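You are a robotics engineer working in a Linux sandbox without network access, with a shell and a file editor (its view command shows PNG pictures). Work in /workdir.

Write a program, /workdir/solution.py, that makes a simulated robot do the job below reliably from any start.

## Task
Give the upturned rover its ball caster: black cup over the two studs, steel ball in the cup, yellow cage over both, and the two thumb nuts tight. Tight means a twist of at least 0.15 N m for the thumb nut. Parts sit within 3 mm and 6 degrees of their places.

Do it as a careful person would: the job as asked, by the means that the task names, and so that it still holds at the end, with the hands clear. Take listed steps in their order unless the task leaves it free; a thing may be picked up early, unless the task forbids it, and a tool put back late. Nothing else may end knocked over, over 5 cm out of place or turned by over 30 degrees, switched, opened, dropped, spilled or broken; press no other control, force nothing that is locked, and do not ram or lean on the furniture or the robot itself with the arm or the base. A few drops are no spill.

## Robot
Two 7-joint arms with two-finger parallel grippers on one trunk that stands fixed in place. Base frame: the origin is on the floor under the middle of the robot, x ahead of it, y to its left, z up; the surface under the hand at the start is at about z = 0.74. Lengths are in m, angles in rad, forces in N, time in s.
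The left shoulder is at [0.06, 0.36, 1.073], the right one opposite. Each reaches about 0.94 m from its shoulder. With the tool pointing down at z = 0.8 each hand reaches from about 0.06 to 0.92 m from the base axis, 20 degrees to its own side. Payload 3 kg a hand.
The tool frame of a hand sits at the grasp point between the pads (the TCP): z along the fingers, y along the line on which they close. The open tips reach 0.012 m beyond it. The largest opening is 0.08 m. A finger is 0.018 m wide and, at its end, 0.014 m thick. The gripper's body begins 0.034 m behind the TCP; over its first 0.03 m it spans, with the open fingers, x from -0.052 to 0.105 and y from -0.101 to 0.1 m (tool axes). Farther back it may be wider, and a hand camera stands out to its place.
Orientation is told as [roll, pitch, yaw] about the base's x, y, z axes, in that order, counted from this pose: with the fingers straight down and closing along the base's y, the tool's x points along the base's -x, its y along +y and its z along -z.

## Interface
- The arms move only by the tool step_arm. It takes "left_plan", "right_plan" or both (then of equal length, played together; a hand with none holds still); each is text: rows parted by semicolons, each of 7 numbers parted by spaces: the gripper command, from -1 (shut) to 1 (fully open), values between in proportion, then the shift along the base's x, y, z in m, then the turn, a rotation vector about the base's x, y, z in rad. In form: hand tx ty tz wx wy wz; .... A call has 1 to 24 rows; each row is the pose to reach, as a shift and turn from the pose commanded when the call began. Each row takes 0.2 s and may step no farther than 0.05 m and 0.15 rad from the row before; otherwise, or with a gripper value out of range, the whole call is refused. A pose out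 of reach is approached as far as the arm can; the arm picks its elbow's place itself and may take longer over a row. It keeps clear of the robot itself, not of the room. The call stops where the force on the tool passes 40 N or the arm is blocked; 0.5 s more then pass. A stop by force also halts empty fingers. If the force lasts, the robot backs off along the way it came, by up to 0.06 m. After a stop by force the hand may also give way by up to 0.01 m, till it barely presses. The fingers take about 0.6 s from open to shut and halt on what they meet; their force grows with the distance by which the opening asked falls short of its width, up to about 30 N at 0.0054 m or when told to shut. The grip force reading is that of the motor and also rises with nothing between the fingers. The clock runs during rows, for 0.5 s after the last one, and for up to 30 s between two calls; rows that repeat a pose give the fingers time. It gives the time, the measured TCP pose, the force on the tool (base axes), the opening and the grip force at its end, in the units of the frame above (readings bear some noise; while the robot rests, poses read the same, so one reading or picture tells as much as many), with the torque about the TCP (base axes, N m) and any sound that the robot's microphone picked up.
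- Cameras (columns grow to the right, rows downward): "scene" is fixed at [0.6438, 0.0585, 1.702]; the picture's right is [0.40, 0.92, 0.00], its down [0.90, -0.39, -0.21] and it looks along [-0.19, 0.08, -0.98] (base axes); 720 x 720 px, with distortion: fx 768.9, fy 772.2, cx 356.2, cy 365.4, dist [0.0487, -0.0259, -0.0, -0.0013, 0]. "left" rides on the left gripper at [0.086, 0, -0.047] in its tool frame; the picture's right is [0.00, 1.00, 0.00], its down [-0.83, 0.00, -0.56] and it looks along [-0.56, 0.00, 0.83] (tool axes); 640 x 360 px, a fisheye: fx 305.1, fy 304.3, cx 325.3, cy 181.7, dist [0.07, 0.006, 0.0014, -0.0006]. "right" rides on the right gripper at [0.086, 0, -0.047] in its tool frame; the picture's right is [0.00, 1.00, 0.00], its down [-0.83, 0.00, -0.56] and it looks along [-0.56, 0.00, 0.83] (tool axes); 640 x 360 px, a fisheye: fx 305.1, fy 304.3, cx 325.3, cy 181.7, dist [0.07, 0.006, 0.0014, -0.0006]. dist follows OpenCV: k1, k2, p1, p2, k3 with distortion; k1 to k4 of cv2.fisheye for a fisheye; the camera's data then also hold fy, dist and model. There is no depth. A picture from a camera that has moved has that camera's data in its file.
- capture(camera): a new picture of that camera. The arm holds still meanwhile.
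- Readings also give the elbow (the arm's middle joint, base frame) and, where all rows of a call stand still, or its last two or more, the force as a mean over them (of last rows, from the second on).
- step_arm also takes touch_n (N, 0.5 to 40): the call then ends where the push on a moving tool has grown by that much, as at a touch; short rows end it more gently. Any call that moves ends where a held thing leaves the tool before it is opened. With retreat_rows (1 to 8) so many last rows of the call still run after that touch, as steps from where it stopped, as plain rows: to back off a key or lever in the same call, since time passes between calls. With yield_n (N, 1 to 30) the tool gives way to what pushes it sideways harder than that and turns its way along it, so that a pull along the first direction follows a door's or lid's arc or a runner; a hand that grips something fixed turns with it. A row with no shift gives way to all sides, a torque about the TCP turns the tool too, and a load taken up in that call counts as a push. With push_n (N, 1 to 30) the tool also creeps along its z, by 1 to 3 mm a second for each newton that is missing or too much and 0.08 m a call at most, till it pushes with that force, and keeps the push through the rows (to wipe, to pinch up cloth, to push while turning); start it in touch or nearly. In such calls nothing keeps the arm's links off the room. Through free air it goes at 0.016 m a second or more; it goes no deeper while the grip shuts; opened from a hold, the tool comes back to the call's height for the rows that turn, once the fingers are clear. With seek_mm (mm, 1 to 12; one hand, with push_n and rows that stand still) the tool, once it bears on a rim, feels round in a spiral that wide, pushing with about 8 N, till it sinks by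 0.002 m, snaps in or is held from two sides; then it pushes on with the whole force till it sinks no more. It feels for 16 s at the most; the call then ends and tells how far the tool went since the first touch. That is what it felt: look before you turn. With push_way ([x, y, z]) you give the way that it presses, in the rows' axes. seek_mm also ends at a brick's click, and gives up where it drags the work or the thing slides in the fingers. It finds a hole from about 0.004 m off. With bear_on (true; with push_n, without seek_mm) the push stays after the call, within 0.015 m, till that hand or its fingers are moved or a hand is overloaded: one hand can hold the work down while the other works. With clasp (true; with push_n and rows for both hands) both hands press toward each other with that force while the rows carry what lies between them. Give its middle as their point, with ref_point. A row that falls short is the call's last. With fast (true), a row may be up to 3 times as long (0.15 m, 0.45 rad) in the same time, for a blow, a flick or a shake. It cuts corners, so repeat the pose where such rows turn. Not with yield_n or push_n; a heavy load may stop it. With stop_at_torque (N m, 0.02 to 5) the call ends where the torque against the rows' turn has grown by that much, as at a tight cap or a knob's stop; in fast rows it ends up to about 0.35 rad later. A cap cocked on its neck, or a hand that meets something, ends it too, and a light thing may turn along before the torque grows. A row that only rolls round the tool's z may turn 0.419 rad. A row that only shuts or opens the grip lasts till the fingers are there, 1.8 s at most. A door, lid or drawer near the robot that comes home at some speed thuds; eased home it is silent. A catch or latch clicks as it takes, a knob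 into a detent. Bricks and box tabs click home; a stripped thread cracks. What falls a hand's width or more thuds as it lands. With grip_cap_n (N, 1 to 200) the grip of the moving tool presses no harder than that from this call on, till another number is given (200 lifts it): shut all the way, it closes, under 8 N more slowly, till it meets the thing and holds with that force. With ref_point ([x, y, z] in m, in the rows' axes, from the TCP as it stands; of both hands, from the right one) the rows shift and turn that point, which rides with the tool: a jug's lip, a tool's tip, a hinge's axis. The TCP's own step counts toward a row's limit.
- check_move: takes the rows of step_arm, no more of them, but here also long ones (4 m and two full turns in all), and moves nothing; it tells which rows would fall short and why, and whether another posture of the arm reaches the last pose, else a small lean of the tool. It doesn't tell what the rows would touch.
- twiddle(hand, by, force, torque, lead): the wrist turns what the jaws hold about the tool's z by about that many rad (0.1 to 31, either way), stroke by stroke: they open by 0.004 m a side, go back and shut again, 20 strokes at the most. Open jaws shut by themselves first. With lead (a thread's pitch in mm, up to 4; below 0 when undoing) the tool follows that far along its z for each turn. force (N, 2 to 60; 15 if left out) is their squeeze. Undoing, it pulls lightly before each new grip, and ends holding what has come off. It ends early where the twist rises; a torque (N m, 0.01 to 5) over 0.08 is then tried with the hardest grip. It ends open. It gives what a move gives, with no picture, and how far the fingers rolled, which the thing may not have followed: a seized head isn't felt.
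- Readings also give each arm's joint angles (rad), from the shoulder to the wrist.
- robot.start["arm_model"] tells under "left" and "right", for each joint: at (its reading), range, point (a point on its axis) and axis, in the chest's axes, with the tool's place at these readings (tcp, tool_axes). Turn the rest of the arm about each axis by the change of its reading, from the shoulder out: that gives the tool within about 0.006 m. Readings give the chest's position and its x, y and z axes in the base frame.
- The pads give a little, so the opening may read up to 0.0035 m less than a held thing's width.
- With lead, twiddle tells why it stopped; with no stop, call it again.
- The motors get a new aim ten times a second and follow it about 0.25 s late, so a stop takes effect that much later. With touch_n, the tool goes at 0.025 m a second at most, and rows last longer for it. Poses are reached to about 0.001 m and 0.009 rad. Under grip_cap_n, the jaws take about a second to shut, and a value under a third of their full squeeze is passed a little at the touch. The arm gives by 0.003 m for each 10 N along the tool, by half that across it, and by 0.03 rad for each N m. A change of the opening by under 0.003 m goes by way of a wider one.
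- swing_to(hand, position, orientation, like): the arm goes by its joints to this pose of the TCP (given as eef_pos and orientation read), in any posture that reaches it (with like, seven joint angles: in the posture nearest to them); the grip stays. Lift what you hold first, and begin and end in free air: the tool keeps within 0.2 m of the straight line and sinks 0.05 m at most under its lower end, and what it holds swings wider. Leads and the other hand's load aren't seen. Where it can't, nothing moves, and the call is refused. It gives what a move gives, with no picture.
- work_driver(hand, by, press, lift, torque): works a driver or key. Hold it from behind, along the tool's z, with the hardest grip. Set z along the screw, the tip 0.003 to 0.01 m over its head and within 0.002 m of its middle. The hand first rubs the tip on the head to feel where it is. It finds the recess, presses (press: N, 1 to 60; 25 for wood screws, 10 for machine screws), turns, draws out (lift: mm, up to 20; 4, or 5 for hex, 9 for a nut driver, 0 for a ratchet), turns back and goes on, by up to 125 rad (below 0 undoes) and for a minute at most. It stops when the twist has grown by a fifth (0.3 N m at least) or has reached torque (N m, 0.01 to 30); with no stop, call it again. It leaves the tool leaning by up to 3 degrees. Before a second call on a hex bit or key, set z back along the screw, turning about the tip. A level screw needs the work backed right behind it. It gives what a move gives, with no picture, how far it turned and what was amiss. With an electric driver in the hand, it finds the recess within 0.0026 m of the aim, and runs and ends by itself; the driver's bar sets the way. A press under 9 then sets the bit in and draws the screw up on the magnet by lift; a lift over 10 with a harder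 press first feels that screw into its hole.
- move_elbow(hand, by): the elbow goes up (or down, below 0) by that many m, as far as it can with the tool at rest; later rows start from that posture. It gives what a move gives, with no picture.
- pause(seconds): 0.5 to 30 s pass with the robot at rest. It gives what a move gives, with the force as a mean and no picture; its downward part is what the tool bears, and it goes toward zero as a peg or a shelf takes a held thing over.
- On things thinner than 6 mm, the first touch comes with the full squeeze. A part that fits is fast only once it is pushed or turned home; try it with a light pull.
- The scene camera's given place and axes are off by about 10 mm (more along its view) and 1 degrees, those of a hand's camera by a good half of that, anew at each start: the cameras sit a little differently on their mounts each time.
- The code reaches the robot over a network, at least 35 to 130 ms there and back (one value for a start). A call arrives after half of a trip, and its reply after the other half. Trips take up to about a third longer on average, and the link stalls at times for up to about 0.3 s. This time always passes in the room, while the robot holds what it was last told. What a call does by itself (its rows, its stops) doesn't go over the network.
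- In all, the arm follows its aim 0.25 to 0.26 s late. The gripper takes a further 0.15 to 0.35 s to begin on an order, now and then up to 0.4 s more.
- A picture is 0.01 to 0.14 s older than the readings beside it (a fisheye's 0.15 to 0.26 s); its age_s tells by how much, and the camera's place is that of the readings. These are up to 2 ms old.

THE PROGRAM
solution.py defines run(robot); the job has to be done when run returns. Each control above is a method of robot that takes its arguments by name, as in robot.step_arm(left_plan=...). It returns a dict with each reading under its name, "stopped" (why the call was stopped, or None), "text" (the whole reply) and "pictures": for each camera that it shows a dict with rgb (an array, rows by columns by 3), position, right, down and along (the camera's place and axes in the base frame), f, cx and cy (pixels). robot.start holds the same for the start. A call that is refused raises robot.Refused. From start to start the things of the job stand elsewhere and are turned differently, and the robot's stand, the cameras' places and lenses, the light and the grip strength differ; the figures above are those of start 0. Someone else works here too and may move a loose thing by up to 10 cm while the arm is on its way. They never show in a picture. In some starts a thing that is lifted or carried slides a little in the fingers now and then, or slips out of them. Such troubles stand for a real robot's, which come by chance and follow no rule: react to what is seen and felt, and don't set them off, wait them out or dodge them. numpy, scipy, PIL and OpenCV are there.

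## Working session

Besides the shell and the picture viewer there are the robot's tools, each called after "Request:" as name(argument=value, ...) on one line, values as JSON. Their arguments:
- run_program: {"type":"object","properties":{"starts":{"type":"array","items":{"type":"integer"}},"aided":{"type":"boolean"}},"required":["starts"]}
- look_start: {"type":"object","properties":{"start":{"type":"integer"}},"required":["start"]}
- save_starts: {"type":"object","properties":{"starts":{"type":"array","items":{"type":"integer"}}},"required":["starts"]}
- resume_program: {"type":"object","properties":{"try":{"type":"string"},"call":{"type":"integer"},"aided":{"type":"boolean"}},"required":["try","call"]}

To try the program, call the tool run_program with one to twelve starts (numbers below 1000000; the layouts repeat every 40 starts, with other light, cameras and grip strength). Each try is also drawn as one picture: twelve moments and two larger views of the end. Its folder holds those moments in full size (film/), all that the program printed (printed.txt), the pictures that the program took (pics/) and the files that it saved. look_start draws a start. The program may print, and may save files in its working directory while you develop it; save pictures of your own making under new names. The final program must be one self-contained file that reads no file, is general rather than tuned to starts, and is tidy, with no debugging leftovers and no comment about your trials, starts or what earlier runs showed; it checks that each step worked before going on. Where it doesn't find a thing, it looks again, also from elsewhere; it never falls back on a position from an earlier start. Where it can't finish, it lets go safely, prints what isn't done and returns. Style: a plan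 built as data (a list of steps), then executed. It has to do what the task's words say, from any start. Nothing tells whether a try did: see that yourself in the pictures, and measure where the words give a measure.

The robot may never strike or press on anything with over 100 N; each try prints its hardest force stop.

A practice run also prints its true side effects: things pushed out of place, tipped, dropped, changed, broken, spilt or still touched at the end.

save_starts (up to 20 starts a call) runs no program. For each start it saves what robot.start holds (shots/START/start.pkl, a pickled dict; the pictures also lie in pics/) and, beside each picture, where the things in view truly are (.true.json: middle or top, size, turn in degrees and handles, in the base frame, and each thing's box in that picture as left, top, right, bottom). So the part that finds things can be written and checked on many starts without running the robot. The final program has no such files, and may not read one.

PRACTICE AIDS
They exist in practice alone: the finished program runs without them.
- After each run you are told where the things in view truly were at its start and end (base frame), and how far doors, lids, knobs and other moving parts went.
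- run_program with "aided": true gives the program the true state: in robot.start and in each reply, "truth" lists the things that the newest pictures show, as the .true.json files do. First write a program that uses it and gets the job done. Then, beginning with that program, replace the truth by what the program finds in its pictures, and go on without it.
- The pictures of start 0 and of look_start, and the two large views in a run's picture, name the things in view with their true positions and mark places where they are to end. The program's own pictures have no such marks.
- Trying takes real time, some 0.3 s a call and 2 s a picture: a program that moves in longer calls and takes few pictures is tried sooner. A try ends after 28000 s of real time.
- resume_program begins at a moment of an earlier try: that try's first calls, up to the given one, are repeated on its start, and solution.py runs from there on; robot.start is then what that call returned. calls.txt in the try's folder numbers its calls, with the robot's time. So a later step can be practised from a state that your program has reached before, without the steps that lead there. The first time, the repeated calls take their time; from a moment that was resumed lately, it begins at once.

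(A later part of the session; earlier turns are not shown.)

```bash
cd /workdir; cat dev/src/f_job.py
```

```text
# ---------------------------------------------------------------- keeping track of things

SEARCH_AREA = np.array([0.38, -0.45]), np.array([1.05, 0.55])
SEARCH_POINTS = [(0.62, 0.05), (0.62, 0.30), (0.62, -0.22), (0.82, 0.22), (0.80, -0.10)]
PARTS = {"cup": 1, "ball": 1, "cage": 1, "nut": 2}
CLOSE_LOOK, WIDE_LOOK = 0.25, 0.36
MOVED_AT_MOST, SURVEY_ERROR = 0.14, 0.045

# The left hand's poses for calibrating its camera; those of the right hand are mirrored.
Look = namedtuple("Look", "turn aside height leans")
CALIBRATION_LOOKS = [Look(0.0, 0.0, 0.27, (0.4, 0.2, 0.0)), Look(1.0, 0.09, 0.20, (0.3, 0.0)),
                     Look(0.0, -0.11, 0.24, (0.3, 0.0)), Look(-1.1, -0.09, 0.20, (0.3, 0.0)),
                     Look(-0.1, 0.0, 0.15, (0.0,))]

# Where each part belongs in the rover's frame; a nut, until it is turned, rests on its thread.
Place = namedtuple("Place", "kind origin")
BALL_SEAT, NUT_START, NUT_SEAT = 0.0197, 0.0175, 2 * PLATE_THICKNESS
PLACES = {"cup": Place("cup", (0.0, 0.0, 0.0)),
          "ball": Place("ball", (0.0, 0.0, BALL_SEAT)),
          "cage": Place("cage", (0.0, 0.0, PLATE_THICKNESS)),
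          "first nut": Place("nut", (-STUD_X, 0.0, NUT_START)),
          "second nut": Place("nut", (STUD_X, 0.0, NUT_START))}


class Bench:
    """The hands, and what they have seen of the rover and the parts.

    A kind of part has strayed once one was lost; the place where that happened is kept.
    """

    def __init__(self, robot):
        self.robot = robot
        self.hands = [Hand(robot, "left"), Hand(robot, "right")]
        self.rover = None
        self.loose = []
        self.fitted = []
        self.strayed = {}
        self.doubted = []
        self.mirages = []
        self.picked_at = []
        self.span = None
        self.rover_shift = np.zeros(3)

    def place_pose(self, name):
        return self.rover.pose @ Pose(PLACES[name].origin)

    def things(self, but=None):
        fitted = [Thing(PLACES[name].kind, self.place_pose(name)) for name in self.fitted]
        return [thing for thing in (self.rover, *self.loose, *fitted) if thing and thing is not but]

    def nearest_hand(self, point):
        return max(self.hands, key=lambda hand: hand.spare_reach(point))

    def hands_for(self, name):
        point = self.place_pose(name).origin + HOLDS[PLACES[name].kind].height * UP
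        return [hand for hand in self.hands if hand.spare_reach(point) > LEAST_SPARE_REACH + 0.002]

    def make_way_for(self, hand):
        for other in self.hands:
            if other is not hand:
                other.park()

    def take_up(self, hand):
        """Make this hand the working one."""
        self.make_way_for(hand)
        if hand.winding > 1.6 and not hand.held:
            hand.park()
        if not hand.mount.calibrated:
            self.calibrate(hand)

    def calibrate(self, hand):
        """Learn how the hand's camera sits from several views of the rover or of a plate."""
        plates = [part for part in self.loose if part.kind in PLATES - self.strayed.keys()]
        target = max([self.rover, *plates],
                     key=lambda thing: hand.spare_reach(middle(thing))
                     + (0.12 if thing is self.rover else 0.0))
        others, height = self.things(but=target), target.position[2]
        views, apparent = [], []
        for look in CALIBRATION_LOOKS:
            turn = hand.side * look.turn
            left = heading(hand.outward(middle(target)) + turn + np.pi / 2)
            point = middle(target) + hand.side * look.aside * left
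            hand.travel(hand.vantage(point, look.height, turn, look.leans))
            view = hand.look()
            pose = recognise(target, view, MOVED_AT_MOST, others, FREE)
            if pose:
                if flat_distance(pose.origin, target.position) > 0.03:
                    views, apparent = [], []
                target.pose = Pose.turned(at_height(pose.origin, height), pose.yaw)
                views.append(view)
                apparent.append(pose)
        if len(views) < 3:
            self.survey()
            raise Setback(f"the {hand.name} camera has too few views of the {target.kind}")
        result = fit(target, views, LEVEL if target is self.rover else UPRIGHT, others,
                     apparent=apparent)
        if result.support < LEAST_SUPPORT[target.kind]:
            hand.mount.error = np.zeros(6)
            raise Setback(f"the {hand.name} camera's views of the {target.kind} disagree")
        target.pose, hand.mount.calibrated = result.pose, True

    def overviews(self, first_at=None):
        """The table from the scene camera, then from the hands at several places."""
        self.make_way_for(None)
        yield View(self.robot.capture(camera="scene")["pictures"]["scene"], Mount())
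        for spot in SEARCH_POINTS if first_at is None else [first_at, *SEARCH_POINTS]:
            point = at_height(spot, TABLE_Z)
            hand = self.nearest_hand(point)
            self.make_way_for(hand)
            hand.travel(hand.vantage(point, WIDE_LOOK))
            yield hand.look()

    def new_sightings(self, kind, view):
        return new_sightings(kind, view, *SEARCH_AREA, self.things() + self.mirages,
                             kind in self.strayed)

    def on_deck(self, part):
        return part is not self.rover and part.position[2] > self.rover.position[2] - 0.01

    def recognise(self, thing, view, radius):
        return recognise(thing, view, radius, self.things(but=thing) + self.mirages,
                         LEVEL if thing is self.rover else UPRIGHT,
                         thing.kind in self.strayed or self.on_deck(thing))

    def survey(self):
        """Find roughly where the rover and the loose parts are."""
        for view in self.overviews():
            found = sightings("rover", view, *SEARCH_AREA)
            if found and found[0].score > (0.6 if self.strayed else 0.8):
                break
        else:
            raise Setback("the rover is nowhere to be seen")
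        self.rover = Thing("rover", found[0].pose)
        fitted = [PLACES[name].kind for name in self.fitted]
        self.loose = []
        for kind, count in PARTS.items():
            found = self.new_sightings(kind, view)
            self.loose += [Thing(kind, seen.pose) for seen in found[:count - fitted.count(kind)]]
        if self.span is None:
            across = [thing.position[1] for thing in self.things()]
            self.span = min(across) - 0.2, max(across) + 0.125

    def examine(self, thing, hand):
        """Measure a thing from close by; the view, or None if the thing is not there."""
        self.take_up(hand)
        for _ in range(3):
            hand.travel(hand.vantage(middle(thing), CLOSE_LOOK))
            view = hand.look()
            pose = self.recognise(thing, view, MOVED_AT_MOST)
            if pose is None:
                return None
            moved, thing.pose = flat_distance(pose.origin, thing.position), pose
            if moved < SURVEY_ERROR:
                return view
        return None

    def locate_rover(self, hand=None):
        for _ in range(2):
            if self.examine(self.rover, hand or self.nearest_hand(middle(self.rover))):
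                return
            self.survey()
        raise Setback("the rover does not show from close by")

    def locate_part(self, kind, near, placers):
        """A loose part of this kind, measured from close by, and the view of it."""
        def examined(part):
            able = [hand for hand in placers if hand.spare_reach(part.position) > -0.02]
            hand = able[0] if len(able) == 1 else self.nearest_hand(part.position)
            return self.examine(part, hand)

        for part in sorted((part for part in self.loose if part.kind == kind),
                           key=lambda part: flat_distance(part.position, near)):
            view = examined(part)
            if view:
                return part, view
            self.loose = [other for other in self.loose if other is not part]
        self.locate_rover()
        for overview in self.overviews(self.strayed.get(kind)):
            for sighting in self.new_sightings(kind, overview)[:3]:
                part = Thing(kind, sighting.pose)
                view = examined(part)
                if view:
                    self.loose.append(part)
                    return part, view
        self.strayed.setdefault(kind, near)
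        self.mirages = []
        raise Setback(f"no {kind} is to be seen")

    def doubt(self, part):
        """What cannot be taken, time and again, may be something else; look at the rest first."""
        if part in self.loose and part in self.doubted:
            self.loose.remove(part)
            self.mirages.append(part)
        self.doubted.append(part)

    def rover_in(self, view):
        """The rover's pose in a view, if the view agrees with where it is believed to be."""
        result = fit(self.rover, [view], LEVEL, self.things(but=self.rover))
        agrees = (result.support >= LEAST_SUPPORT["rover"]
                  and flat_distance(result.pose.origin, self.rover.position) < 0.008)
        return result.pose if agrees else None

    def trim_rover(self, view):
        """Trim the rover's pose by a view from above its studs; tell whether it showed there."""
        pose = self.rover_in(view)
        self.rover.pose = pose or self.rover.pose
        return pose is not None

    def ground(self, view, centre, measured=None):
        """Map the table in a view; parts that are not where they should show are forgotten."""
        for part in [part for part in self.loose if part is not measured]:
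            around = view.project(part.position + 0.04 * heading(YAWS[::3]))
            if flat_distance(part.position, centre) < 0.3 and view.shows(around).all():
                pose = self.recognise(part, view, SURVEY_ERROR)
                if pose:
                    part.pose = pose
                else:
                    self.loose.remove(part)
        return Ground(view, centre, self.things(), self.picked_at, measured)

    def wide_ground(self, hand, centre, measured=None):
        hand.travel(hand.vantage(at_height(centre, TABLE_Z), WIDE_LOOK))
        return self.ground(hand.look(), centre, measured)


# ---------------------------------------------------------------- picking and setting down

RELEASE_PLAY = 0.008
LAST_LOOK = 0.035
FARTHEST_MEETING, MEETING_Z = 0.68, 0.99


def shut_on(hand, part, grip):
    hand.set_opening(SHUT)
    if not hand.holds(HOLDS[part.kind].width):
        raise Setback(f"the fingers shut to {1000 * hand.width:.0f} mm on the {part.kind}")
    hand.held, hand.held_width = part, HOLDS[part.kind].width
    hand.grip = grip.shifted([0.0, -grip.origin[1], 0.0])


def release(hand):
    """Open just enough to let go."""
    hand.held = None
    hand.set_opening(min(FULL_OPENING, hand.width + RELEASE_PLAY))


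def pick(bench, part, grasp, first_view):
    hand, pose = grasp.hand, grasp.pose
    bench.take_up(hand)
    hand.rise()
    hand.opening = HOLDS[part.kind].width + FINGER_PLAY
    way_out = LAST_LOOK * (pose if part.on_its_side else part.pose).axes[:, 2]
    above = pose.shifted(way_out)
    hand.move(Pose(at_height(above.origin, max(TRAVEL_Z, above.origin[2] + 0.025)), above.axes))
    if hand.feel(above):
        raise Blocked(f"the hand touched something on its way down to the {part.kind}", pose)

    result = fit_to_grasp(part, [first_view, hand.look()], bench.things(but=part),
                          part.kind in bench.strayed)
    if (result.support < LEAST_SUPPORT[part.kind]
            or flat_distance(result.pose.origin, part.position) > 0.008):
        raise Setback(f"the {part.kind} is not where it was")
    pose = result.pose @ part.pose.inverse() @ pose
    part.pose = result.pose if part.kind in PLATES else Pose.turned(result.pose.origin, pose.yaw)

    hand.move(pose.shifted(way_out))
    if hand.feel(pose.shifted(way_out / 5)) or hand.touch(pose):
        if hand.pose.origin[2] > pose.origin[2] + 0.003:
            raise Blocked(f"the hand touched something beside the {part.kind}", pose)
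        hand.move(hand.aim.shifted(0.002 * UP))
    shut_on(hand, part, hand.pose.inverse() @ part.pose)
    bench.loose.remove(part)
    bench.picked_at.append(part.position)
    hand.put_back_at = hand.pose
    hand.rise()


def measure_grip(hand, view):
    """Find how the part sits in the fingers now; give the hand's move that makes up for it."""
    kind, before = hand.held.kind, hand.grip
    if kind != "ball":
        result = fit_in_hand(Thing(kind, hand.pose @ hand.grip), view)
        if result.support >= LEAST_SUPPORT[kind]:
            hand.grip = hand.pose.inverse() @ result.pose
    amends = before @ hand.grip.inverse()
    hand.put_back_at = hand.put_back_at @ amends
    return amends


def set_down(bench, hand, pose):
    """Lower the held part till the table bears it; if that is early, see whether it has slid."""
    for leeway in (0.01, 0.025):
        hand.travel(Pose(at_height(pose.origin, TRAVEL_Z), pose.axes))
        touched = (hand.feel(pose.shifted(0.012 * UP), force=3.0)
                   or hand.touch(pose.shifted(-0.008 * UP), force=3.0))
        if touched and hand.pose.origin[2] < pose.origin[2] + leeway:
            break
        hand.rise()
        pose = pose @ measure_grip(hand, hand.look())
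    else:
        raise Setback(f"the {hand.held.kind} does not come to rest on the table")
    rest = hand.pose @ hand.grip
    hand.held.pose = Pose.turned(rest.origin, rest.yaw)
    bench.loose.append(hand.held)
    release(hand)
    hand.rise()


def tip_over(bench, grasp):
    """Lay down a nut that stands on its rim, by a push with the inside of a finger."""
    hand, pose = grasp.hand, grasp.pose
    bench.take_up(hand)
    hand.rise()
    hand.opening = HOLDS["nut"].width + FINGER_PLAY
    hand.move(Pose(at_height(pose.origin, TRAVEL_Z), pose.axes))
    if hand.feel(pose) or hand.feel(pose.shifted(grasp.push)):
        raise Blocked("the hand touched something beside the nut on its rim", pose)
    hand.rise()


def fetch(bench, name):
    """Get the part for this place into a hand that can fit it, by way of the table if need be."""
    kind, pickers, failed = PLACES[name].kind, list(bench.hands), []
    made_room, relay_cost = False, RELAY_COST
    for _ in range(7):
        placers = bench.hands_for(name)
        if not placers:
            raise Setback(f"neither hand reaches the place of the {name}")
        part, view = bench.locate_part(kind, bench.place_pose(name).origin, placers)
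        if flat_distance(part.position, middle(bench.rover)) < 0.25 and not bench.rover_in(view):
            bench.locate_rover()
        ground = bench.ground(view, part.position, part)
        surroundings = Surroundings(part, bench.things(), ground, bench.span)
        if not part.on_its_side:
            grasp = best_grasp(part, pickers, placers, surroundings, failed, relay_cost)
< truncated lines 336-404 >
...pening = HOLDS["nut"].width + FINGER_PLAY
    try:
        taker.travel(meeting @ Pose(0.1 * UP))
        taker.home_in(meeting @ Pose(0.035 * UP))
        if taker.feel(meeting):
            raise Setback("the hands touch before the nut is between them")
        shut_on(taker, nut, grip)
        taker.put_back_at = rest
        release(giver)
    finally:
        empty = giver if taker.held else taker
        empty.set_opening(HOLDS["nut"].width + FINGER_PLAY)
        empty.move(empty.aim @ Pose(0.1 * UP))
        empty.park()
    set_down(bench, taker, rest)


# ---------------------------------------------------------------- sliding the rover

# A motor's edges are rounded, so it is wider between the fingers than its outline shows.
MOTOR_WIDTH = 0.044


def slide_rover(bench, shift):
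    """Take the rover by a motor and slide it over the table."""
    options = []
    for hand in bench.hands:
        for motor in MOTORS:
            for turn in (0.0, np.pi):
                hold = Pose.turned([motor.x, motor.y, MOTOR_HEIGHT - 0.003], turn)
                ends = [(bench.rover.pose @ hold).shifted(part * shift) for part in (0, 1)]
                if all(hand.reaches(end) for end in ends):
                    options.append((sum(awkwardness(hand, end) for end in ends), hand, hold))
    if not options:
        raise Setback("neither hand reaches the rover's motors")
    _, hand, hold = min(options, key=lambda option: option[0])
    bench.locate_rover(hand)
    pose = bench.rover.pose @ hold
    hand.opening = MOTOR_WIDTH + FINGER_PLAY
    hand.move(Pose(at_height(pose.origin, TRAVEL_Z), pose.axes))
    if hand.feel(pose):
        raise Setback("the hand touched something on its way down to the motor")
    hand.set_opening(SHUT)
    if not hand.holds(MOTOR_WIDTH):
        raise Setback("the fingers missed the rover's motor")
    start, goal = hand.pose.origin, hand.pose.shifted(shift + 0.001 * UP)
    for _ in range(3):
        if not hand.feel(goal, force=25.0):
            break
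    travelled = at_height(hand.pose.origin - start, 0.0)
    bench.rover_shift += travelled
    bench.rover.pose = bench.rover.pose.shifted(travelled)
    release(hand)
    bench.locate_rover(hand)


def slide_rover_clear(bench, part=None):
    """Slide the rover to where both studs are within reach, and away from the part if given."""
    hand = bench.nearest_hand(middle(bench.rover))
    bench.take_up(hand)
    ground = bench.wide_ground(hand, middle(bench.rover))
    shift = best_rover_shift(bench.rover, bench.hands, bench.loose, ground, part)
    if shift is None:
        raise Setback("there is no room to slide the rover")
    if np.linalg.norm(shift) > 0.005:
        slide_rover(bench, shift)


def clear_relay_spot(bench, part):
    """Slide the rover off the strip of table that both hands reach, to pass the part on there."""
    spot = [middle(bench.rover)[0], 0.04 * np.sign(part.position[1]), TABLE_Z]
    slide_rover_clear(bench, Thing(part.kind, Pose(spot)))


def draw_rover_near(bench):
    for _ in range(3):
        if all(bench.hands_for(name) for name in PLACES):
            return
        slide_rover_clear(bench)
    raise Setback("the rover's studs stay out of reach")


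def put_rover_back(bench):
    for _ in range(3):
        if np.linalg.norm(bench.rover_shift) < 0.012:
            return
        slide_rover(bench, -0.9 * bench.rover_shift)
    raise Setback("the rover does not slide back")


# ---------------------------------------------------------------- fitting the parts

SEATED = {"cup": 0.002, "cage": 0.002, "nut": 0.003, "ball": 0.010}
STROKE = 0.8


def fitting_pose(bench, hand, name, turn):
    """The hand's pose that has the held part in its place."""
    return rolled(bench.place_pose(name), turn) @ hand.grip.inverse()


def fitting_turn(bench, hand, name):
    """The turn of the held part on the rover that suits the wrist and gives the best view."""
    kind = PLACES[name].kind
    turns = YAWS[::12] if kind != "ball" else YAWS[::6]
    side = -np.sign(PLACES[name].origin[0])
    best_view = bench.rover.pose.axes[:, 0] * side if kind == "nut" else bench.rover.pose.axes[:, 1]
    options = []
    for turn in turns:
        pose = fitting_pose(bench, hand, name, turn)
        if hand.reaches(pose, STROKE if kind == "nut" else 0.0):
            options.append((awkwardness(hand, pose) - pose.axes[:, 0] @ best_view, turn))
    if not options:
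        raise Setback(f"the {hand.name} hand does not reach the place of the {name}")
    return min(options)[1]


def line_up(bench, hand, name):
    """Hover over the place, measure part and rover together, and give the hand's goal."""
    def goal():
        return fitting_pose(bench, hand, name, turn)

    for _ in range(4):
        turn = fitting_turn(bench, hand, name)
        hover = Pose(at_height(goal().origin, TRAVEL_Z), goal().axes)
        hand.travel(hover)
        view = hand.look()
        measure_grip(hand, view)
        if not bench.trim_rover(view.without(hand.pose @ hand.grip, SOLIDS[hand.held.kind])):
            if not bench.examine(bench.rover, hand):
                raise Setback("the rover is not where it was")
        elif not hand.misses(Pose(at_height(goal().origin, TRAVEL_Z), goal().axes), 0.006, 0.05):
            return goal()
    raise Setback(f"the {name} does not line up with the rover")


def press_home(hand, goal):
    """Press the held part down; where it stays on top of the studs, feel round for them."""
    kind = hand.held.kind

    def push_if_high(rows, **options):
        if hand.pose.origin[2] > goal.origin[2] + SEATED[kind]:
            hand.play([(SHUT, hand.aim)] * rows, push_n=8, **options)
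            hand.aim = hand.pose

    touched = hand.touch(goal.shifted(-(SEATED[kind] + 0.002) * UP))
    if touched and kind != "ball":
        push_if_high(12)
        push_if_high(2, seek_mm=3)
    return touched


def seat(bench, hand, name):
    """Lower the held part onto its place."""
    kind, origin = PLACES[name]
    for _ in range(3):
        goal = line_up(bench, hand, name)
        clear = 0.005 + (SEATED[kind] if kind == "ball" else STUD_HEIGHT - origin[2])
        if not hand.feel(goal.shifted(clear * UP)):
            hand.home_in(goal.shifted(clear * UP))
            touched = press_home(hand, goal)
            height = hand.pose.origin[2] - goal.origin[2]
            if touched and abs(height) < SEATED[kind]:
                return
            if kind == "nut" and height < -SEATED[kind]:
                raise WrongWayUp(f"the {name} does not take the thread; turning it over")
        print(f"  the {name} stopped {1000 * (hand.pose.origin[2] - goal.origin[2]):.1f} mm "
              "from its seat; lining it up again")
        hand.rise()
    raise Setback(f"the {name} does not go down to its seat")


def shows_in_place(bench, hand, name):
    """Look down on the rover and tell whether the part is in its place."""
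    kind = PLACES[name].kind
    view = hand.look()
    if not bench.trim_rover(view):
        bench.locate_rover(hand)
        view = hand.look()
    place = bench.place_pose(name)
    if kind == "ball":
        return ball_shows_in_cup(view, place.origin)
    others = [thing for thing in bench.things() if thing.kind != kind]
    result = fit_plate(Thing(kind, place), [view], LYING, others, reaches=(5, 3, 2, 2))
    return (result.support >= LEAST_SUPPORT[kind] and result.pose.slant < 0.06
            and np.linalg.norm(result.pose.origin - place.origin) < 0.003
            and tinted_share(Thing(kind, place), view) > 0.25)


def fell_into_place(bench, name):
    """Whether a part that was lost is in its place; a nut, yellow on yellow, is felt for."""
    if PLACES[name].kind == "nut":
        return nut_gap(bench, *hover_over_stud(bench, name)) is not None
    hand = bench.hands_for(name)[0]
    bench.take_up(hand)
    hand.travel(hand.vantage(bench.place_pose(name).origin, 0.15))
    return shows_in_place(bench, hand, name)


def install(bench, name):
    """Fit a part and see that it is there; a nut is checked when it is turned."""
    kind = PLACES[name].kind
    if name in bench.fitted:
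        return
    draw_rover_near(bench)
    if kind in bench.strayed and fell_into_place(bench, name):
        bench.fitted.append(name)
        return
    hand = fetch(bench, name)
    if kind == "ball":
        centre = hand.grip.to_world(BALL_RADIUS * UP)
        hand.grip = Pose(centre - BALL_RADIUS * UP)
    try:
        seat(bench, hand, name)
    except WrongWayUp:
        turn_over(bench, hand)
        raise
    bench.fitted.append(name)
    release(hand)
    hand.rise()
    if kind != "nut" and not shows_in_place(bench, hand, name):
        bench.fitted.remove(name)
        bench.strayed[kind] = hand.pose.origin
        raise Setback(f"the {name} does not show in its place")


# ---------------------------------------------------------------- tightening the nuts

NUT_OPENING = 0.032
NUT_GRASP = NUT_SEAT + 0.0145
MOST_STROKES = 34
WANTED_TWIST, LEAST_TWIST = 0.25, 0.19


def twist(hand):
    return hand.reading("wrist_torque")[2]


def regrip(hand, pose):
    """Open, roll back to the pose and shut on the nut again."""
    back = hand.path(pose, ROW_SHIFT, ROW_ROLL)
    stopped = hand.play([(NUT_OPENING, hand.aim), *[(NUT_OPENING, way) for way in back],
                         (NUT_OPENING, pose), (SHUT, pose)])
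    if stopped or not hand.holds(2 * NUT_RADIUS):
        raise Setback(f"the fingers do not find the nut ({stopped or 'nothing in them'})")


def run_down(hand, centre):
    """Turn the nut stroke by stroke until it resists."""
    for _ in range(MOST_STROKES):
        regrip(hand, rolled(centre, STROKE))
        stopped = hand.follow(rolled(centre, -STROKE), row_turn=ROW_ROLL, stop_at_torque=0.15)
        if stopped or twist(hand) > 0.12:
            return
    raise Setback("the nut turns without getting tight")


def snug_up(hand, centre):
    """Turn on in small steps and give the greatest twist that the nut holds against."""
    regrip(hand, rolled(centre, STROKE - 0.1))
    twists, held = [0.0], 0.0
    for angle in np.arange(STROKE - 0.18, -STROKE, -0.08):
        hand.play([(SHUT, rolled(centre, angle))])
        twists.append(twist(hand))
        held = max(held, sorted(twists[-3:])[-2])
        if held >= WANTED_TWIST:
            break
    return held


def hover_over_stud(bench, name):
    """Bring a hand over the stud; give it and the pose in which it would turn the nut."""
    hand = min(bench.hands_for(name), key=lambda hand: hand.aim.origin[2])
    bench.take_up(hand)
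    hand.rise()
    hand.grip, hand.opening = Pose([0.0, 0.0, NUT_START - NUT_GRASP]), NUT_OPENING
    for _ in range(2):
        turn = fitting_turn(bench, hand, name)
        pose = fitting_pose(bench, hand, name, turn)
        hand.move(Pose(at_height(pose.origin, TRAVEL_Z), pose.axes))
        if bench.trim_rover(hand.look()):
            return hand, fitting_pose(bench, hand, name, turn)
        bench.locate_rover(hand)
    raise Setback("the rover is not where it was")


def nut_gap(bench, hand, centre):
    """Feel with the fingertips how far a nut stands above the cage, if there is one."""
    top = bench.rover.position[2] + NUT_SEAT + NUT_HEIGHT + FINGERTIP
    hand.move(Pose(at_height(centre.origin, top + 0.014), centre.axes))
    hand.set_opening(0.012)
    touched = hand.touch(Pose(at_height(centre.origin, top - 0.004), centre.axes), force=3.0)
    gap = hand.pose.origin[2] - top
    hand.rise()
    return gap if touched else None


def tighten(bench, name):
    install(bench, name)
    draw_rover_near(bench)
    hand, centre = hover_over_stud(bench, name)
    for pose in (centre.shifted(0.025 * UP), centre):
        if hand.feel(pose):
            raise Setback(f"the hand touched something on its way down to the {name}")
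        hand.home_in(pose)
    centre = hand.aim
    hand.set_opening(SHUT)
    if hand.width < 2 * NUT_RADIUS - WIDTH_TOLERANCE:
        bench.fitted.remove(name)
        bench.strayed["nut"] = centre.origin
        raise Setback(f"the {name} is not on its stud")
    for _ in range(3):
        run_down(hand, centre)
        held = snug_up(hand, centre)
        if held >= LEAST_TWIST:
            break
    hand.set_opening(NUT_OPENING)
    hand.move(centre)
    gap = nut_gap(bench, hand, centre)
    if gap is None or gap > 0.002 or held < LEAST_TWIST:
        raise Setback(f"the {name} is not tight")
    print(f"  the {name} holds against {held:.2f} N m, {1000 * gap:.1f} mm above the cage")


# ---------------------------------------------------------------- the job

Step = namedtuple("Step", "what action arguments")
ATTEMPTS = 10


def find_things(bench):
    bench.survey()
    bench.locate_rover()


def clear_hands(bench):
    bench.make_way_for(None)


def make_plan():
    return [
        Step("find the rover and the parts", find_things, ()),
        Step("put the cup over the studs", install, ("cup",)),
        Step("put the ball in the cup", install, ("ball",)),
        Step("put the cage over both", install, ("cage",)),
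        Step("put the first nut on its stud", install, ("first nut",)),
        Step("tighten the first nut", tighten, ("first nut",)),
        Step("put the second nut on its stud", install, ("second nut",)),
        Step("tighten the second nut", tighten, ("second nut",)),
    ]


def make_ending():
    """What is done in any case, also when the job could not be finished."""
    return [
        Step("let go", let_go, ()),
        Step("leave the rover where it stood", put_rover_back, ()),
        Step("take the hands away", clear_hands, ()),
    ]


def let_go(bench):
    """Empty both hands without dropping anything, and raise them."""
    for hand in bench.hands:
        hand.settle()
        hand.aim = hand.pose
        part = hand.held
        if part and hand.holds(hand.held_width) and not (hand.is_low() and hand.is_caught()):
            set_down(bench, hand, hand.put_back_at)
        elif part:
            bench.strayed[part.kind], hand.held = hand.pose.origin, None
        if hand.opening == SHUT:
            release(hand)
        hand.rise()


def carry_out(bench, step):
    """Try a step till it has worked, letting go after any fault; tell whether it has worked."""
    print(step.what)
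    for attempt in range(ATTEMPTS):
        try:
            if attempt:
                let_go(bench)
            step.action(bench, *step.arguments)
            return True
        except Exception as fault:
            print(f"  {fault}")
    return False


def run(robot):
    bench = Bench(robot)
    left_to_do = make_plan()
    while left_to_do and carry_out(bench, left_to_do[0]):
        left_to_do.pop(0)
    left_to_do += [step for step in make_ending() if not carry_out(bench, step)]
    if left_to_do:
        print("Not done: " + "; ".join(step.what for step in left_to_do))
    else:
        print("The caster is fitted and both nuts are tight.")
```

```bash
cd /workdir; sed -n 325,425p dev/src/f_job.py
```

```text
    for _ in range(7):
        placers = bench.hands_for(name)
        if not placers:
            raise Setback(f"neither hand reaches the place of the {name}")
        part, view = bench.locate_part(kind, bench.place_pose(name).origin, placers)
        if flat_distance(part.position, middle(bench.rover)) < 0.25 and not bench.rover_in(view):
            bench.locate_rover()
        ground = bench.ground(view, part.position, part)
        surroundings = Surroundings(part, bench.things(), ground, bench.span)
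        if not part.on_its_side:
            grasp = best_grasp(part, pickers, placers, surroundings, failed, relay_cost)
        elif kind in PLATES:
            grasp = best_righting_grasp(part, pickers, surroundings, failed)
        else:
            grasp = best_tipping(part, pickers, surroundings, failed)
        if grasp is None:
            if pickers != bench.hands:
                clear_relay_spot(bench, part)
            raise Setback(f"no hand can bring the {kind} to the rover")
        cramped = surroundings.gap(grasp.pose, [bench.rover]) < (HAND_MARGIN if failed else 0.001)
        if cramped and not bench.on_deck(part) and not made_room:
            made_room = True
            slide_rover_clear(bench, part)
            continue
        if not grasp.direct:
            receiver = grasp.hand if grasp.hand in placers else placers[0]
            rest = plan_relay(bench, grasp.hand, part, grasp, receiver)
            if rest is None:
                pickers.remove(grasp.hand)
                continue
        try:
            if grasp.push is not None:
                tip_over(bench, grasp)
                continue
            pick(bench, part, grasp, view)
        except Blocked as blocked:
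            print(f"  {blocked}; choosing another grasp")
            failed.append(blocked.pose)
            grasp.hand.rise()
            continue
        except Setback:
            bench.doubt(part)
            raise
        if grasp.direct:
            return grasp.hand
        set_down(bench, grasp.hand, rest)
        failed, relay_cost = [], relay_cost + RELAY_COST
    bench.doubt(part)
    raise Setback(f"no hand gets a good hold of the {kind}")


def plan_relay(bench, hand, part, grasp, receiver):
    """Look with a hand for a spot to leave the grasped part, for the receiver to take it up."""
    bench.take_up(hand)
    toward = heading(receiver.outward(part.position))
    lack = max(0.0, 0.08 - receiver.spare_reach(part.position))
    ground = bench.wide_ground(hand, part.position - lack * toward, part)
    surroundings = Surroundings(part, bench.things(), ground, bench.span)
    return best_set_down(part, grasp, receiver, surroundings)


def turn_over(bench, giver):
    """Pass the held nut to the other hand, which takes it from behind and lays it down."""
    nut = giver.held
    taker = next(hand for hand in bench.hands if hand is not giver)
    upright = Grasp(0.0, taker, grasp_pose(nut, 0.0, 0.0), direct=False)
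    rest = plan_relay(bench, giver, nut, upright, giver)
    if rest is None:
        raise Setback("there is no free spot to lay the nut down")

    def facing(hand):
        return rotation([-hand.side * np.pi / 2, 0.0, 0.0]) @ rotation(np.pi / 4 * UP)

    over_the_table = [min(middle(bench.rover)[0], FARTHEST_MEETING), 0.0, MEETING_Z]
    giver.travel(Pose(over_the_table, facing(giver)))
    giver.settle()
    grip = Pose(-HOLDS["nut"].height * UP)
    meeting = Pose(giver.pose.to_world(giver.grip.origin), facing(taker))
    meeting = meeting @ Pose(-NUT_HEIGHT * UP) @ grip.inverse()
    taker.opening = HOLDS["nut"].width + FINGER_PLAY
    try:
        taker.travel(meeting @ Pose(0.1 * UP))
        taker.home_in(meeting @ Pose(0.035 * UP))
        if taker.feel(meeting):
            raise Setback("the hands touch before the nut is between them")
        shut_on(taker, nut, grip)
        taker.put_back_at = rest
        release(giver)
    finally:
        empty = giver if taker.held else taker
        empty.set_opening(HOLDS["nut"].width + FINGER_PLAY)
        empty.move(empty.aim @ Pose(0.1 * UP))
        empty.park()
    set_down(bench, taker, rest)


# ---------------------------------------------------------------- sliding the rover

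# A motor's edges are rounded, so it is wider between the fingers than its outline shows.
MOTOR_WIDTH = 0.044
```

```bash
cd /workdir; cat dev/src/d_hand.py; ls runs/055_start1054/pics | grep png | sort -n | tr '\n' ' '; sed -n 440,600p runs/055_start1054/calls.txt | cut -c1-140
```

```text
# ---------------------------------------------------------------- moving a hand

ROW_SHIFT, ROW_TURN, ROW_ROLL, MOST_ROWS = 0.035, 0.14, 0.4, 20
TRAVEL_Z = 0.88
SHUT = 0.0
WIDTH_TOLERANCE = 0.004
HANGING_FORCE = 3.5

# The wrist lies this far up the tool and off its axis, and the arm holds it this far at most.
WRIST_HEIGHT, WRIST_OFFSET, ARM_LENGTH = 0.22, 0.088, 0.718
LEAST_SPARE_REACH = 0.008
WRIST_MIDDLE, WRIST_RANGE = 0.8, 2.6
PARKED_JOINTS = [-0.19, -0.73, 0.0, 2.7, 0.0, 1.17, -0.19]
CAMERA_PLACE, CAMERA_TILT = np.array([-0.086, 0.0, 0.047]), 0.594


class Hand:
    """One arm with its gripper and camera."""

    def __init__(self, robot, name):
        self.robot, self.name = robot, name
        self.side = 1 if name == "left" else -1
        self.readings = robot.start
        self.aim = self.pose
        self.opening = FULL_OPENING
        self.mount = Mount()
        self.held = None
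        self.held_width = None
        self.grip = None
        self.put_back_at = None

    def reading(self, key):
        return self.readings[f"{self.name}_{key}"]

    @property
    def pose(self):
        return Pose(self.reading("eef_pos"),
                    Rotation.from_euler("xyz", self.reading("orientation")).as_matrix())

    @property
    def width(self):
        return self.reading("grip_width")

    @property
    def winding(self):
        """The largest turn of the shoulder, the upper arm or the forearm about its own axis."""
        return max(abs(angle) for angle in self.reading("joint angles")[:5:2])

    def holds(self, width):
        return abs(self.width - width) < WIDTH_TOLERANCE

    def outward(self, point):
        return bearing(point - SHOULDER[self.name])

    def spare_reach(self, points, up=UP):
        """How much farther the arm could stretch with its grasp point at these points."""
        span = points + WRIST_HEIGHT * up - SHOULDER[self.name]
        along = span @ up
        across = np.linalg.norm(span - np.multiply.outer(along, up), axis=-1)
        return ARM_LENGTH - np.hypot(across - WRIST_OFFSET, along)

    def wrist_turn(self, pose):
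        """How far the last joint is from the middle of its range."""
        return wrap(pose.yaw - self.outward(pose.origin) + self.side * WRIST_MIDDLE)

    def reaches(self, pose, sweep=0.0):
        return (self.spare_reach(pose.origin, pose.axes[:, 2]) > LEAST_SPARE_REACH
                and abs(self.wrist_turn(pose)) + sweep < WRIST_RANGE)

    def within_reach(self, pose, spare):
        """The pose, drawn toward the shoulder as far as needed."""
        lack = max(0.0, spare - self.spare_reach(pose.origin, pose.axes[:, 2]))
        return pose.shifted(-lack * heading(self.outward(pose.origin)))

    def path(self, goal, row_shift, row_turn):
        """Poses from the present aim to the goal, turning the way that the wrist can."""
        ends = []
        for pose in (self.aim, goal):
            yaw = self.outward(pose.origin) - self.side * WRIST_MIDDLE + self.wrist_turn(pose)
            ends.append(np.array([*pose.origin, yaw,
                                  *rotation_vector(rotation(-yaw * UP) @ pose.axes)]))
        change = ends[1] - ends[0]
        count = int(max(np.linalg.norm(change[:3]) / row_shift,
                        (abs(change[3]) + np.linalg.norm(change[4:])) / row_turn)) + 1
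        return [self.within_reach(Pose(way[:3], rotation(way[3] * UP) @ rotation(way[4:])), 0.004)
                for way in np.linspace(*ends, count + 1)[1:]]

    def play(self, rows, **options):
        """Run rows of (opening, pose) and tell why they were stopped, if they were."""
        numbers = [[2 * opening / FULL_OPENING - 1, *(pose.origin - self.aim.origin),
                    *rotation_vector(pose.axes @ self.aim.axes.T)] for opening, pose in rows]
        plan = ";".join(" ".join(f"{number:.5f}" for number in row) for row in numbers)
        self.readings = self.robot.step_arm(**{f"{self.name}_plan": plan}, **options)
        self.opening, self.aim = rows[-1]
        if self.readings["stopped"]:
            self.aim = self.pose
        if self.held and not self.holds(self.held_width):
            raise Setback(f"the {self.held.kind} slipped out")
        return self.readings["stopped"]

    def follow(self, goal, row_shift=ROW_SHIFT, row_turn=ROW_TURN, **options):
        rows = [(self.opening, pose) for pose in self.path(goal, row_shift, row_turn)]
        for first in range(0, len(rows), MOST_ROWS):
            stopped = self.play(rows[first:first + MOST_ROWS], **options)
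            if stopped:
                return stopped
        return None

    def misses(self, goal, shift, turn):
        return (np.linalg.norm(self.pose.origin - goal.origin) > shift
                or np.linalg.norm(rotation_vector(self.pose.axes @ goal.axes.T)) > turn)

    def move(self, goal):
        """Go through free air."""
        for _ in range(3):
            stopped = self.follow(goal)
            if stopped:
                raise Setback(f"the {self.name} hand was stopped: {stopped}")
            if not self.misses(goal, 0.006, 0.05):
                return
            self.settle()
            if not self.misses(goal, 0.006, 0.05):
                return
            self.aim = self.pose
        raise Setback(f"the {self.name} hand does not get to its goal")

    def feel(self, goal, force=4.0):
        """Go slowly, and tell whether a touch ended the move."""
        return bool(self.follow(goal, row_shift=0.005, touch_n=force))

    def touch(self, goal, force=4.0):
        """Creep toward something that is expected in the way, and tell whether it was met."""
        return bool(self.follow(goal, row_shift=0.002, touch_n=force))

    def settle(self):
        self.readings = self.robot.pause(seconds=0.5)
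        self.aim = self.aim.nudged(0.5 * np.concatenate(
            [self.aim.to_local(self.pose.origin),
             rotation_vector(self.aim.axes.T @ self.pose.axes)]))

    def home_in(self, goal):
        """Trim the hand's pose onto a goal that is close by."""
        for _ in range(4):
            self.settle()
            if not self.misses(goal, 0.0006, 0.008):
                return
            self.move(goal)

    def is_low(self):
        return self.aim.origin[2] < TRAVEL_Z - 0.02

    def is_caught(self):
        """Lift the held part a little; if something hangs on it, lower it again."""
        start = self.aim
        self.follow(start.shifted(0.012 * UP))
        if self.reading("force")[2] > -HANGING_FORCE:
            return False
        self.follow(start)
        return True

    def rise(self):
        if self.is_low():
            if self.held and self.is_caught():
                raise Setback(f"the {self.held.kind} is caught")
            self.move(Pose(at_height(self.aim.origin, TRAVEL_Z), self.aim.axes))

    def travel(self, goal):
        self.rise()
        if self.misses(goal, 0.002, 0.02):
            self.move(goal)

    def set_opening(self, opening):
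        self.play([(opening, self.aim)])

    def look(self):
        self.settle()
        picture = self.robot.capture(camera=self.name)["pictures"][self.name]
        return View(picture, self.mount).without(self.pose, finger_solids(self.width))

    def vantage(self, point, height, turn=0.0, leans=(0.4, 0.2, 0.0)):
        """A pose that has the point in mid-picture, from as nearly above as the arm allows."""
        yaw = self.outward(point) + turn
        for lean in leans:
            eye = point + height * (UP - np.tan(CAMERA_TILT - lean - 0.08) * heading(yaw))
            pose = Pose.turned(eye, yaw, lean) @ Pose(-CAMERA_PLACE)
            pose = Pose(at_height(pose.origin, max(pose.origin[2], TRAVEL_Z)), pose.axes)
            if self.spare_reach(pose.origin, pose.axes[:, 2]) > 0.02:
                break
        return self.within_reach(pose, 0.02)

    def park(self):
        """Go aside, where the arm has room to unwind."""
        goal = Pose([0.38, 0.42 * self.side, 1.08])
        self.rise()
        if self.misses(goal, 0.006, 0.05):
            self.follow(goal)
        if self.winding > 0.5 and self.pose.origin[2] > TRAVEL_Z + 0.04:
            self.readings = self.robot.swing_to(hand=self.name, position=goal.origin.tolist(),
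                                                orientation=[0.0, 0.0, 0.0], like=PARKED_JOINTS)
            self.aim = self.pose if self.readings["stopped"] else goal
        if self.misses(goal, 0.02, 0.1):
            self.move(goal)


000_left.png 000_right.png 000_scene.png 003_scene.png 007_right.png 011_right.png 015_right.png 018_right.png 022_right.png 025_right.png 029_right.png 032_right.png 044_right.png 049_left.png 053_left.png 057_left.png 060_left.png 064_left.png 067_left.png 071_left.png 076_left.png 096_right.png 100_right.png 105_right.png 123_right.png 128_right.png 138_right.png 150_right.png 153_right.png 156_scene.png 159_right.png 164_right.png 174_right.png 186_right.png 190_left.png 193_left.png 198_left.png 216_right.png 219_right.png 224_right.png 240_right.png 244_right.png 257_right.png 260_right.png 262_scene.png 265_right.png 269_right.png 279_right.png 296_right.png 299_right.png 302_right.png 306_right.png 315_right.png 319_right.png 322_right.png 327_right.png 343_right.png 348_right.png 357_right.png 373_right.png 454_right.png 457_scene.png 460_right.png 464_right.png 477_right.png 485_right.png 487_scene.png 490_right.png 494_right.png 503_right.png 517_right.png 606_right.png 695_right.png 782_right.png 869_right.png 955_right.png 1051_right.png 1137_right.png 1226_right.png 1308_right.png 1395_right.png 1405_right.png 440 709.7 s pause
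441 709.7 s capture
442 711.7 s step_arm
443 714.1 s step_arm
444 715.1 s pause
445 715.2 s capture
446 716.1 s step_arm
447 718.1 s step_arm
448 719.4 s step_arm
449 720.6 s step_arm
450 721.5 s step_arm
451 722.4 s step_arm
452 723.8 s step_arm
453 724.9 s pause
454 724.9 s capture
455 727.6 s step_arm
456 728.6 s pause
457 729.4 s step_arm
458 730.4 s pause
459 731.2 s step_arm
460 732.2 s pause
461 733.0 s step_arm
462 734.1 s pause
463 736.2 s step_arm
464 737.4 s step_arm
465 738.3 s step_arm
466 739.1 s step_arm
467 740.1 s pause
468 740.2 s capture
469 742.4 s step_arm
470 743.5 s pause
471 744.2 s step_arm
472 745.3 s pause
473 746.8 s step_arm
474 747.9 s pause
475 748.6 s step_arm
476 749.7 s pause
477 750.9 s step_arm
478 753.5 s step_arm
479 755.0 s step_arm
480 758.2 s step_arm
481 759.7 s step_arm
482 762.9 s step_arm
483 764.5 s step_arm
484 767.8 s step_arm
485 769.4 s step_arm
486 772.7 s step_arm
487 774.3 s step_arm
488 777.6 s step_arm
489 779.2 s step_arm
490 782.8 s step_arm
491 784.3 s step_arm
492 787.3 s step_arm
493 788.9 s step_arm
494 792.2 s step_arm
495 793.8 s step_arm
496 797.1 s step_arm
497 798.7 s step_arm
498 801.9 s step_arm
499 803.4 s step_arm
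500 806.8 s step_arm
501 808.4 s step_arm
502 811.7 s step_arm
503 813.3 s step_arm
504 816.6 s step_arm
505 818.2 s step_arm
506 821.8 s step_arm
507 823.3 s step_arm
508 826.7 s step_arm
509 828.2 s step_arm
510 831.6 s step_arm
511 833.1 s step_arm
512 836.5 s step_arm
513 838.1 s step_arm
514 841.6 s step_arm
515 843.2 s step_arm
516 846.3 s step_arm
517 848.0 s step_arm
518 851.4 s step_arm
519 852.9 s step_arm
520 856.1 s step_arm
521 857.7 s step_arm
522 861.0 s step_arm
523 862.6 s step_arm
524 865.6 s step_arm
525 867.1 s step_arm
526 870.1 s step_arm
527 871.6 s step_arm
528 874.8 s step_arm
529 876.4 s step_arm
530 879.5 s step_arm
531 881.9 s step_arm
532 885.2 s step_arm
533 886.8 s step_arm
534 890.1 s step_arm
535 891.7 s step_arm
536 894.9 s step_arm
537 896.4 s step_arm
538 899.7 s step_arm
539 901.3 s step_arm
540 904.7 s step_arm
541 906.2 s step_arm
542 909.4 s step_arm
543 910.9 s step_arm
544 914.3 s step_arm
545 915.9 s step_arm
546 916.9 s pause
547 918.0 s pause
548 919.1 s step_arm
549 920.1 s step_arm
550 921.8 s step_arm
551 922.9 s pause
552 922.9 s capture
553 925.1 s step_arm
554 926.2 s pause
555 927.0 s step_arm
556 928.0 s pause
557 928.8 s step_arm
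558 929.8 s pause
559 931.6 s step_arm
560 932.6 s pause
561 933.4 s step_arm
562 934.4 s pause
563 935.4 s step_arm
564 938.5 s step_arm
565 940.0 s step_arm
566 943.4 s step_arm
567 944.9 s step_arm
568 948.3 s step_arm
569 950.0 s step_arm
570 953.3 s step_arm
571 954.9 s step_arm
572 959.0 s step_arm
573 960.5 s step_arm
574 964.5 s step_arm
575 966.1 s step_arm
576 969.3 s step_arm
577 970.8 s step_arm
578 974.2 s step_arm
579 975.7 s step_arm
580 978.9 s step_arm
581 980.6 s step_arm
582 983.9 s step_arm
583 985.6 s step_arm
584 988.7 s step_arm
585 990.3 s step_arm
586 993.7 s step_arm
587 995.2 s step_arm
588 999.0 s step_arm
589 1000.6 s step_arm
590 1004.0 s step_arm
591 1005.7 s step_arm
592 1009.0 s step_arm
593 1010.6 s step_arm
594 1013.9 s step_arm
595 1015.5 s step_arm
596 1018.6 s step_arm
597 1020.2 s step_arm
598 1023.6 s step_arm
599 1025.1 s step_arm
600 1028.5 s step_arm
```

View /workdir/runs/055_start1054/film.png

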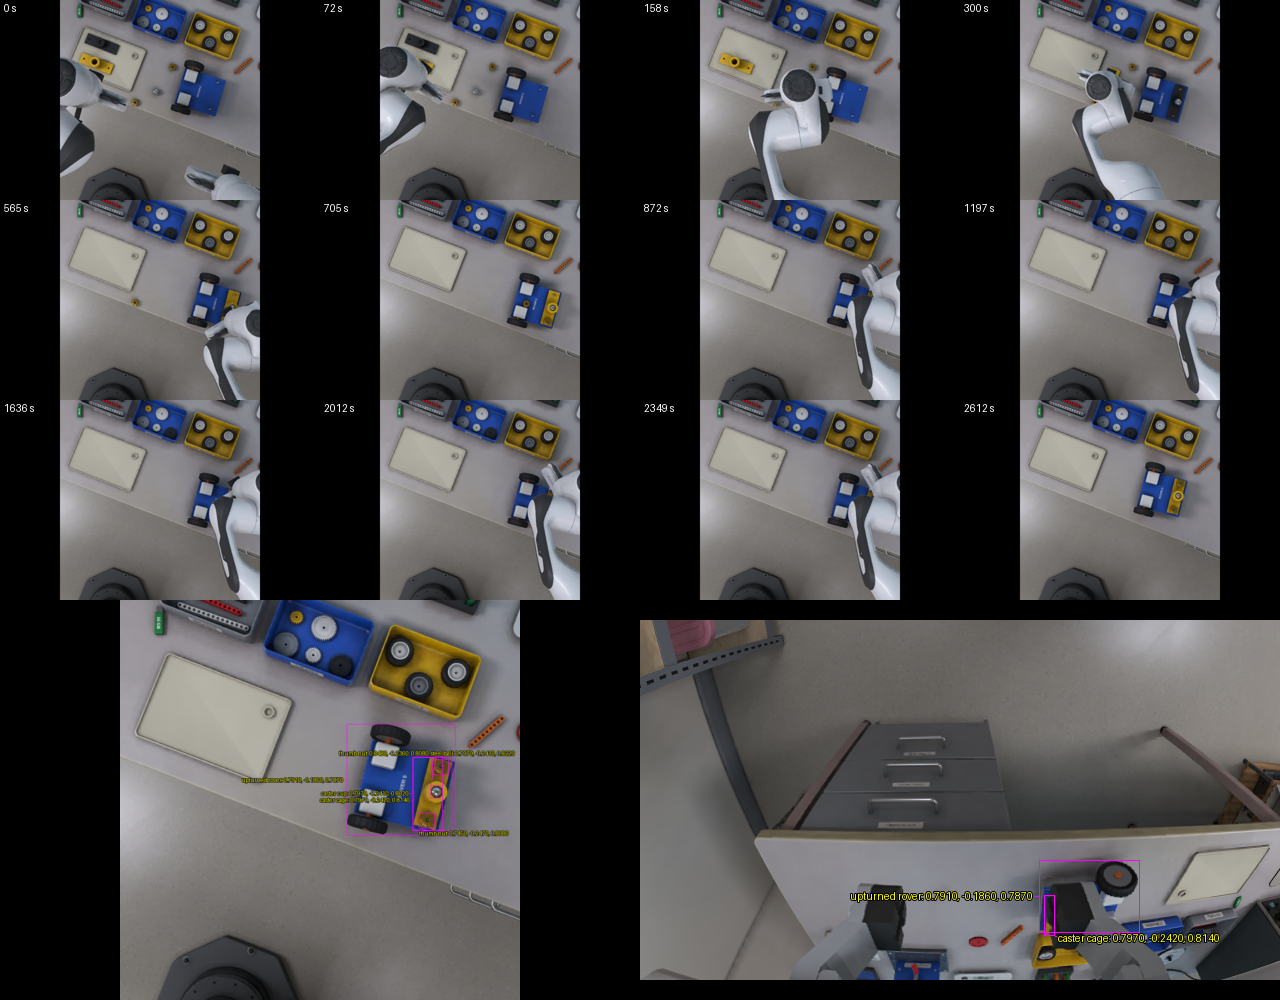

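```bash
cd /workdir; python3 - <<'E'
from PIL import Image, ImageDraw
names=['454_right','460_right','464_right','477_right','485_right','490_right','494_right','503_right','517_right','1405_right']
W,H=640,360
im=Image.new('RGB',(W*2,H*5))
for i,n in enumerate(names):
    p=Image.open(f'runs/055_start1054/pics/{n}.png').convert('RGB')
    ImageDraw.Draw(p).text((5,5),n,fill=(255,0,0))
    im.paste(p,((i%2)*W,(i//2)*H))
im.save('/tmp/m1054.png')
E
sed -n 375,480p runs/055_start1054/calls.txt | awk '{printf "%s:%s:%s  ", $1,$2,$4}'; cat dev/preset.sh; cat dev/build.sh
```

```text
375:601.0:step_arm  376:604.5:step_arm  377:606.1:step_arm  378:609.7:step_arm  379:611.2:step_arm  380:614.4:step_arm  381:616.0:step_arm  382:619.7:step_arm  383:621.3:step_arm  384:624.9:step_arm  385:626.5:step_arm  386:630.1:step_arm  387:631.6:step_arm  388:634.8:step_arm  389:636.4:step_arm  390:639.4:step_arm  391:641.2:step_arm  392:644.3:step_arm  393:645.1:step_arm  394:645.9:step_arm  395:646.6:step_arm  396:647.4:step_arm  397:648.1:step_arm  398:648.9:step_arm  399:650.4:step_arm  400:651.3:step_arm  401:652.2:step_arm  402:653.4:step_arm  403:655.9:step_arm  404:656.8:step_arm  405:659.0:step_arm  406:660.0:pause  407:660.0:capture  408:663.8:step_arm  409:663.8:capture  410:667.9:step_arm  411:669.0:pause  412:669.0:capture  413:671.2:step_arm  414:675.3:step_arm  415:676.4:pause  416:676.4:capture  417:677.3:step_arm  418:679.1:step_arm  419:680.4:step_arm  420:681.4:step_arm  421:682.1:step_arm  422:684.3:step_arm  423:687.4:step_arm  424:688.5:pause  425:689.5:pause  426:690.7:step_arm  427:692.0:step_arm  428:693.0:pause  429:693.1:capture  430:694.1:step_arm  431:695.3:step_arm  432:697.8:step_arm  433:698.9:step_arm  434:700.3:step_arm  435:701.3:pause  436:701.4:capture  437:705.1:step_arm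  438:705.2:capture  439:708.6:step_arm  440:709.7:pause  441:709.7:capture  442:711.7:step_arm  443:714.1:step_arm  444:715.1:pause  445:715.2:capture  446:716.1:step_arm  447:718.1:step_arm  448:719.4:step_arm  449:720.6:step_arm  450:721.5:step_arm  451:722.4:step_arm  452:723.8:step_arm  453:724.9:pause  454:724.9:capture  455:727.6:step_arm  456:728.6:pause  457:729.4:step_arm  458:730.4:pause  459:731.2:step_arm  460:732.2:pause  461:733.0:step_arm  462:734.1:pause  463:736.2:step_arm  464:737.4:step_arm  465:738.3:step_arm  466:739.1:step_arm  467:740.1:pause  468:740.2:capture  469:742.4:step_arm  470:743.5:pause  471:744.2:step_arm  472:745.3:pause  473:746.8:step_arm  474:747.9:pause  475:748.6:step_arm  476:749.7:pause  477:750.9:step_arm  478:753.5:step_arm  479:755.0:step_arm  480:758.2:step_arm  #!/bin/bash
# debug build that starts with some parts fitted / strayed: preset.sh "'cup','ball'" "'nut'" [steps]
cd /workdir; dev/build.sh
cat >> solution.py <<Y

_init=Bench.__init__
def _preset(s,robot):
    _init(s,robot); s.fitted=[$1]; s.strayed={k:np.array([.65,0,.8]) for k in [$2]}
Bench.__init__=_preset
_mp=make_plan
def make_plan():
    p=_mp(); only=[${3}]
    return [p[i] for i in only] if only else p
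Y
#!/bin/bash
cd /workdir
cat dev/src/*.py > solution.py
[ "$1" = final ] || cat dev/debug.py >> solution.py
python3 -c "import ast;ast.parse(open('solution.py').read())" && wc -l solution.py
```

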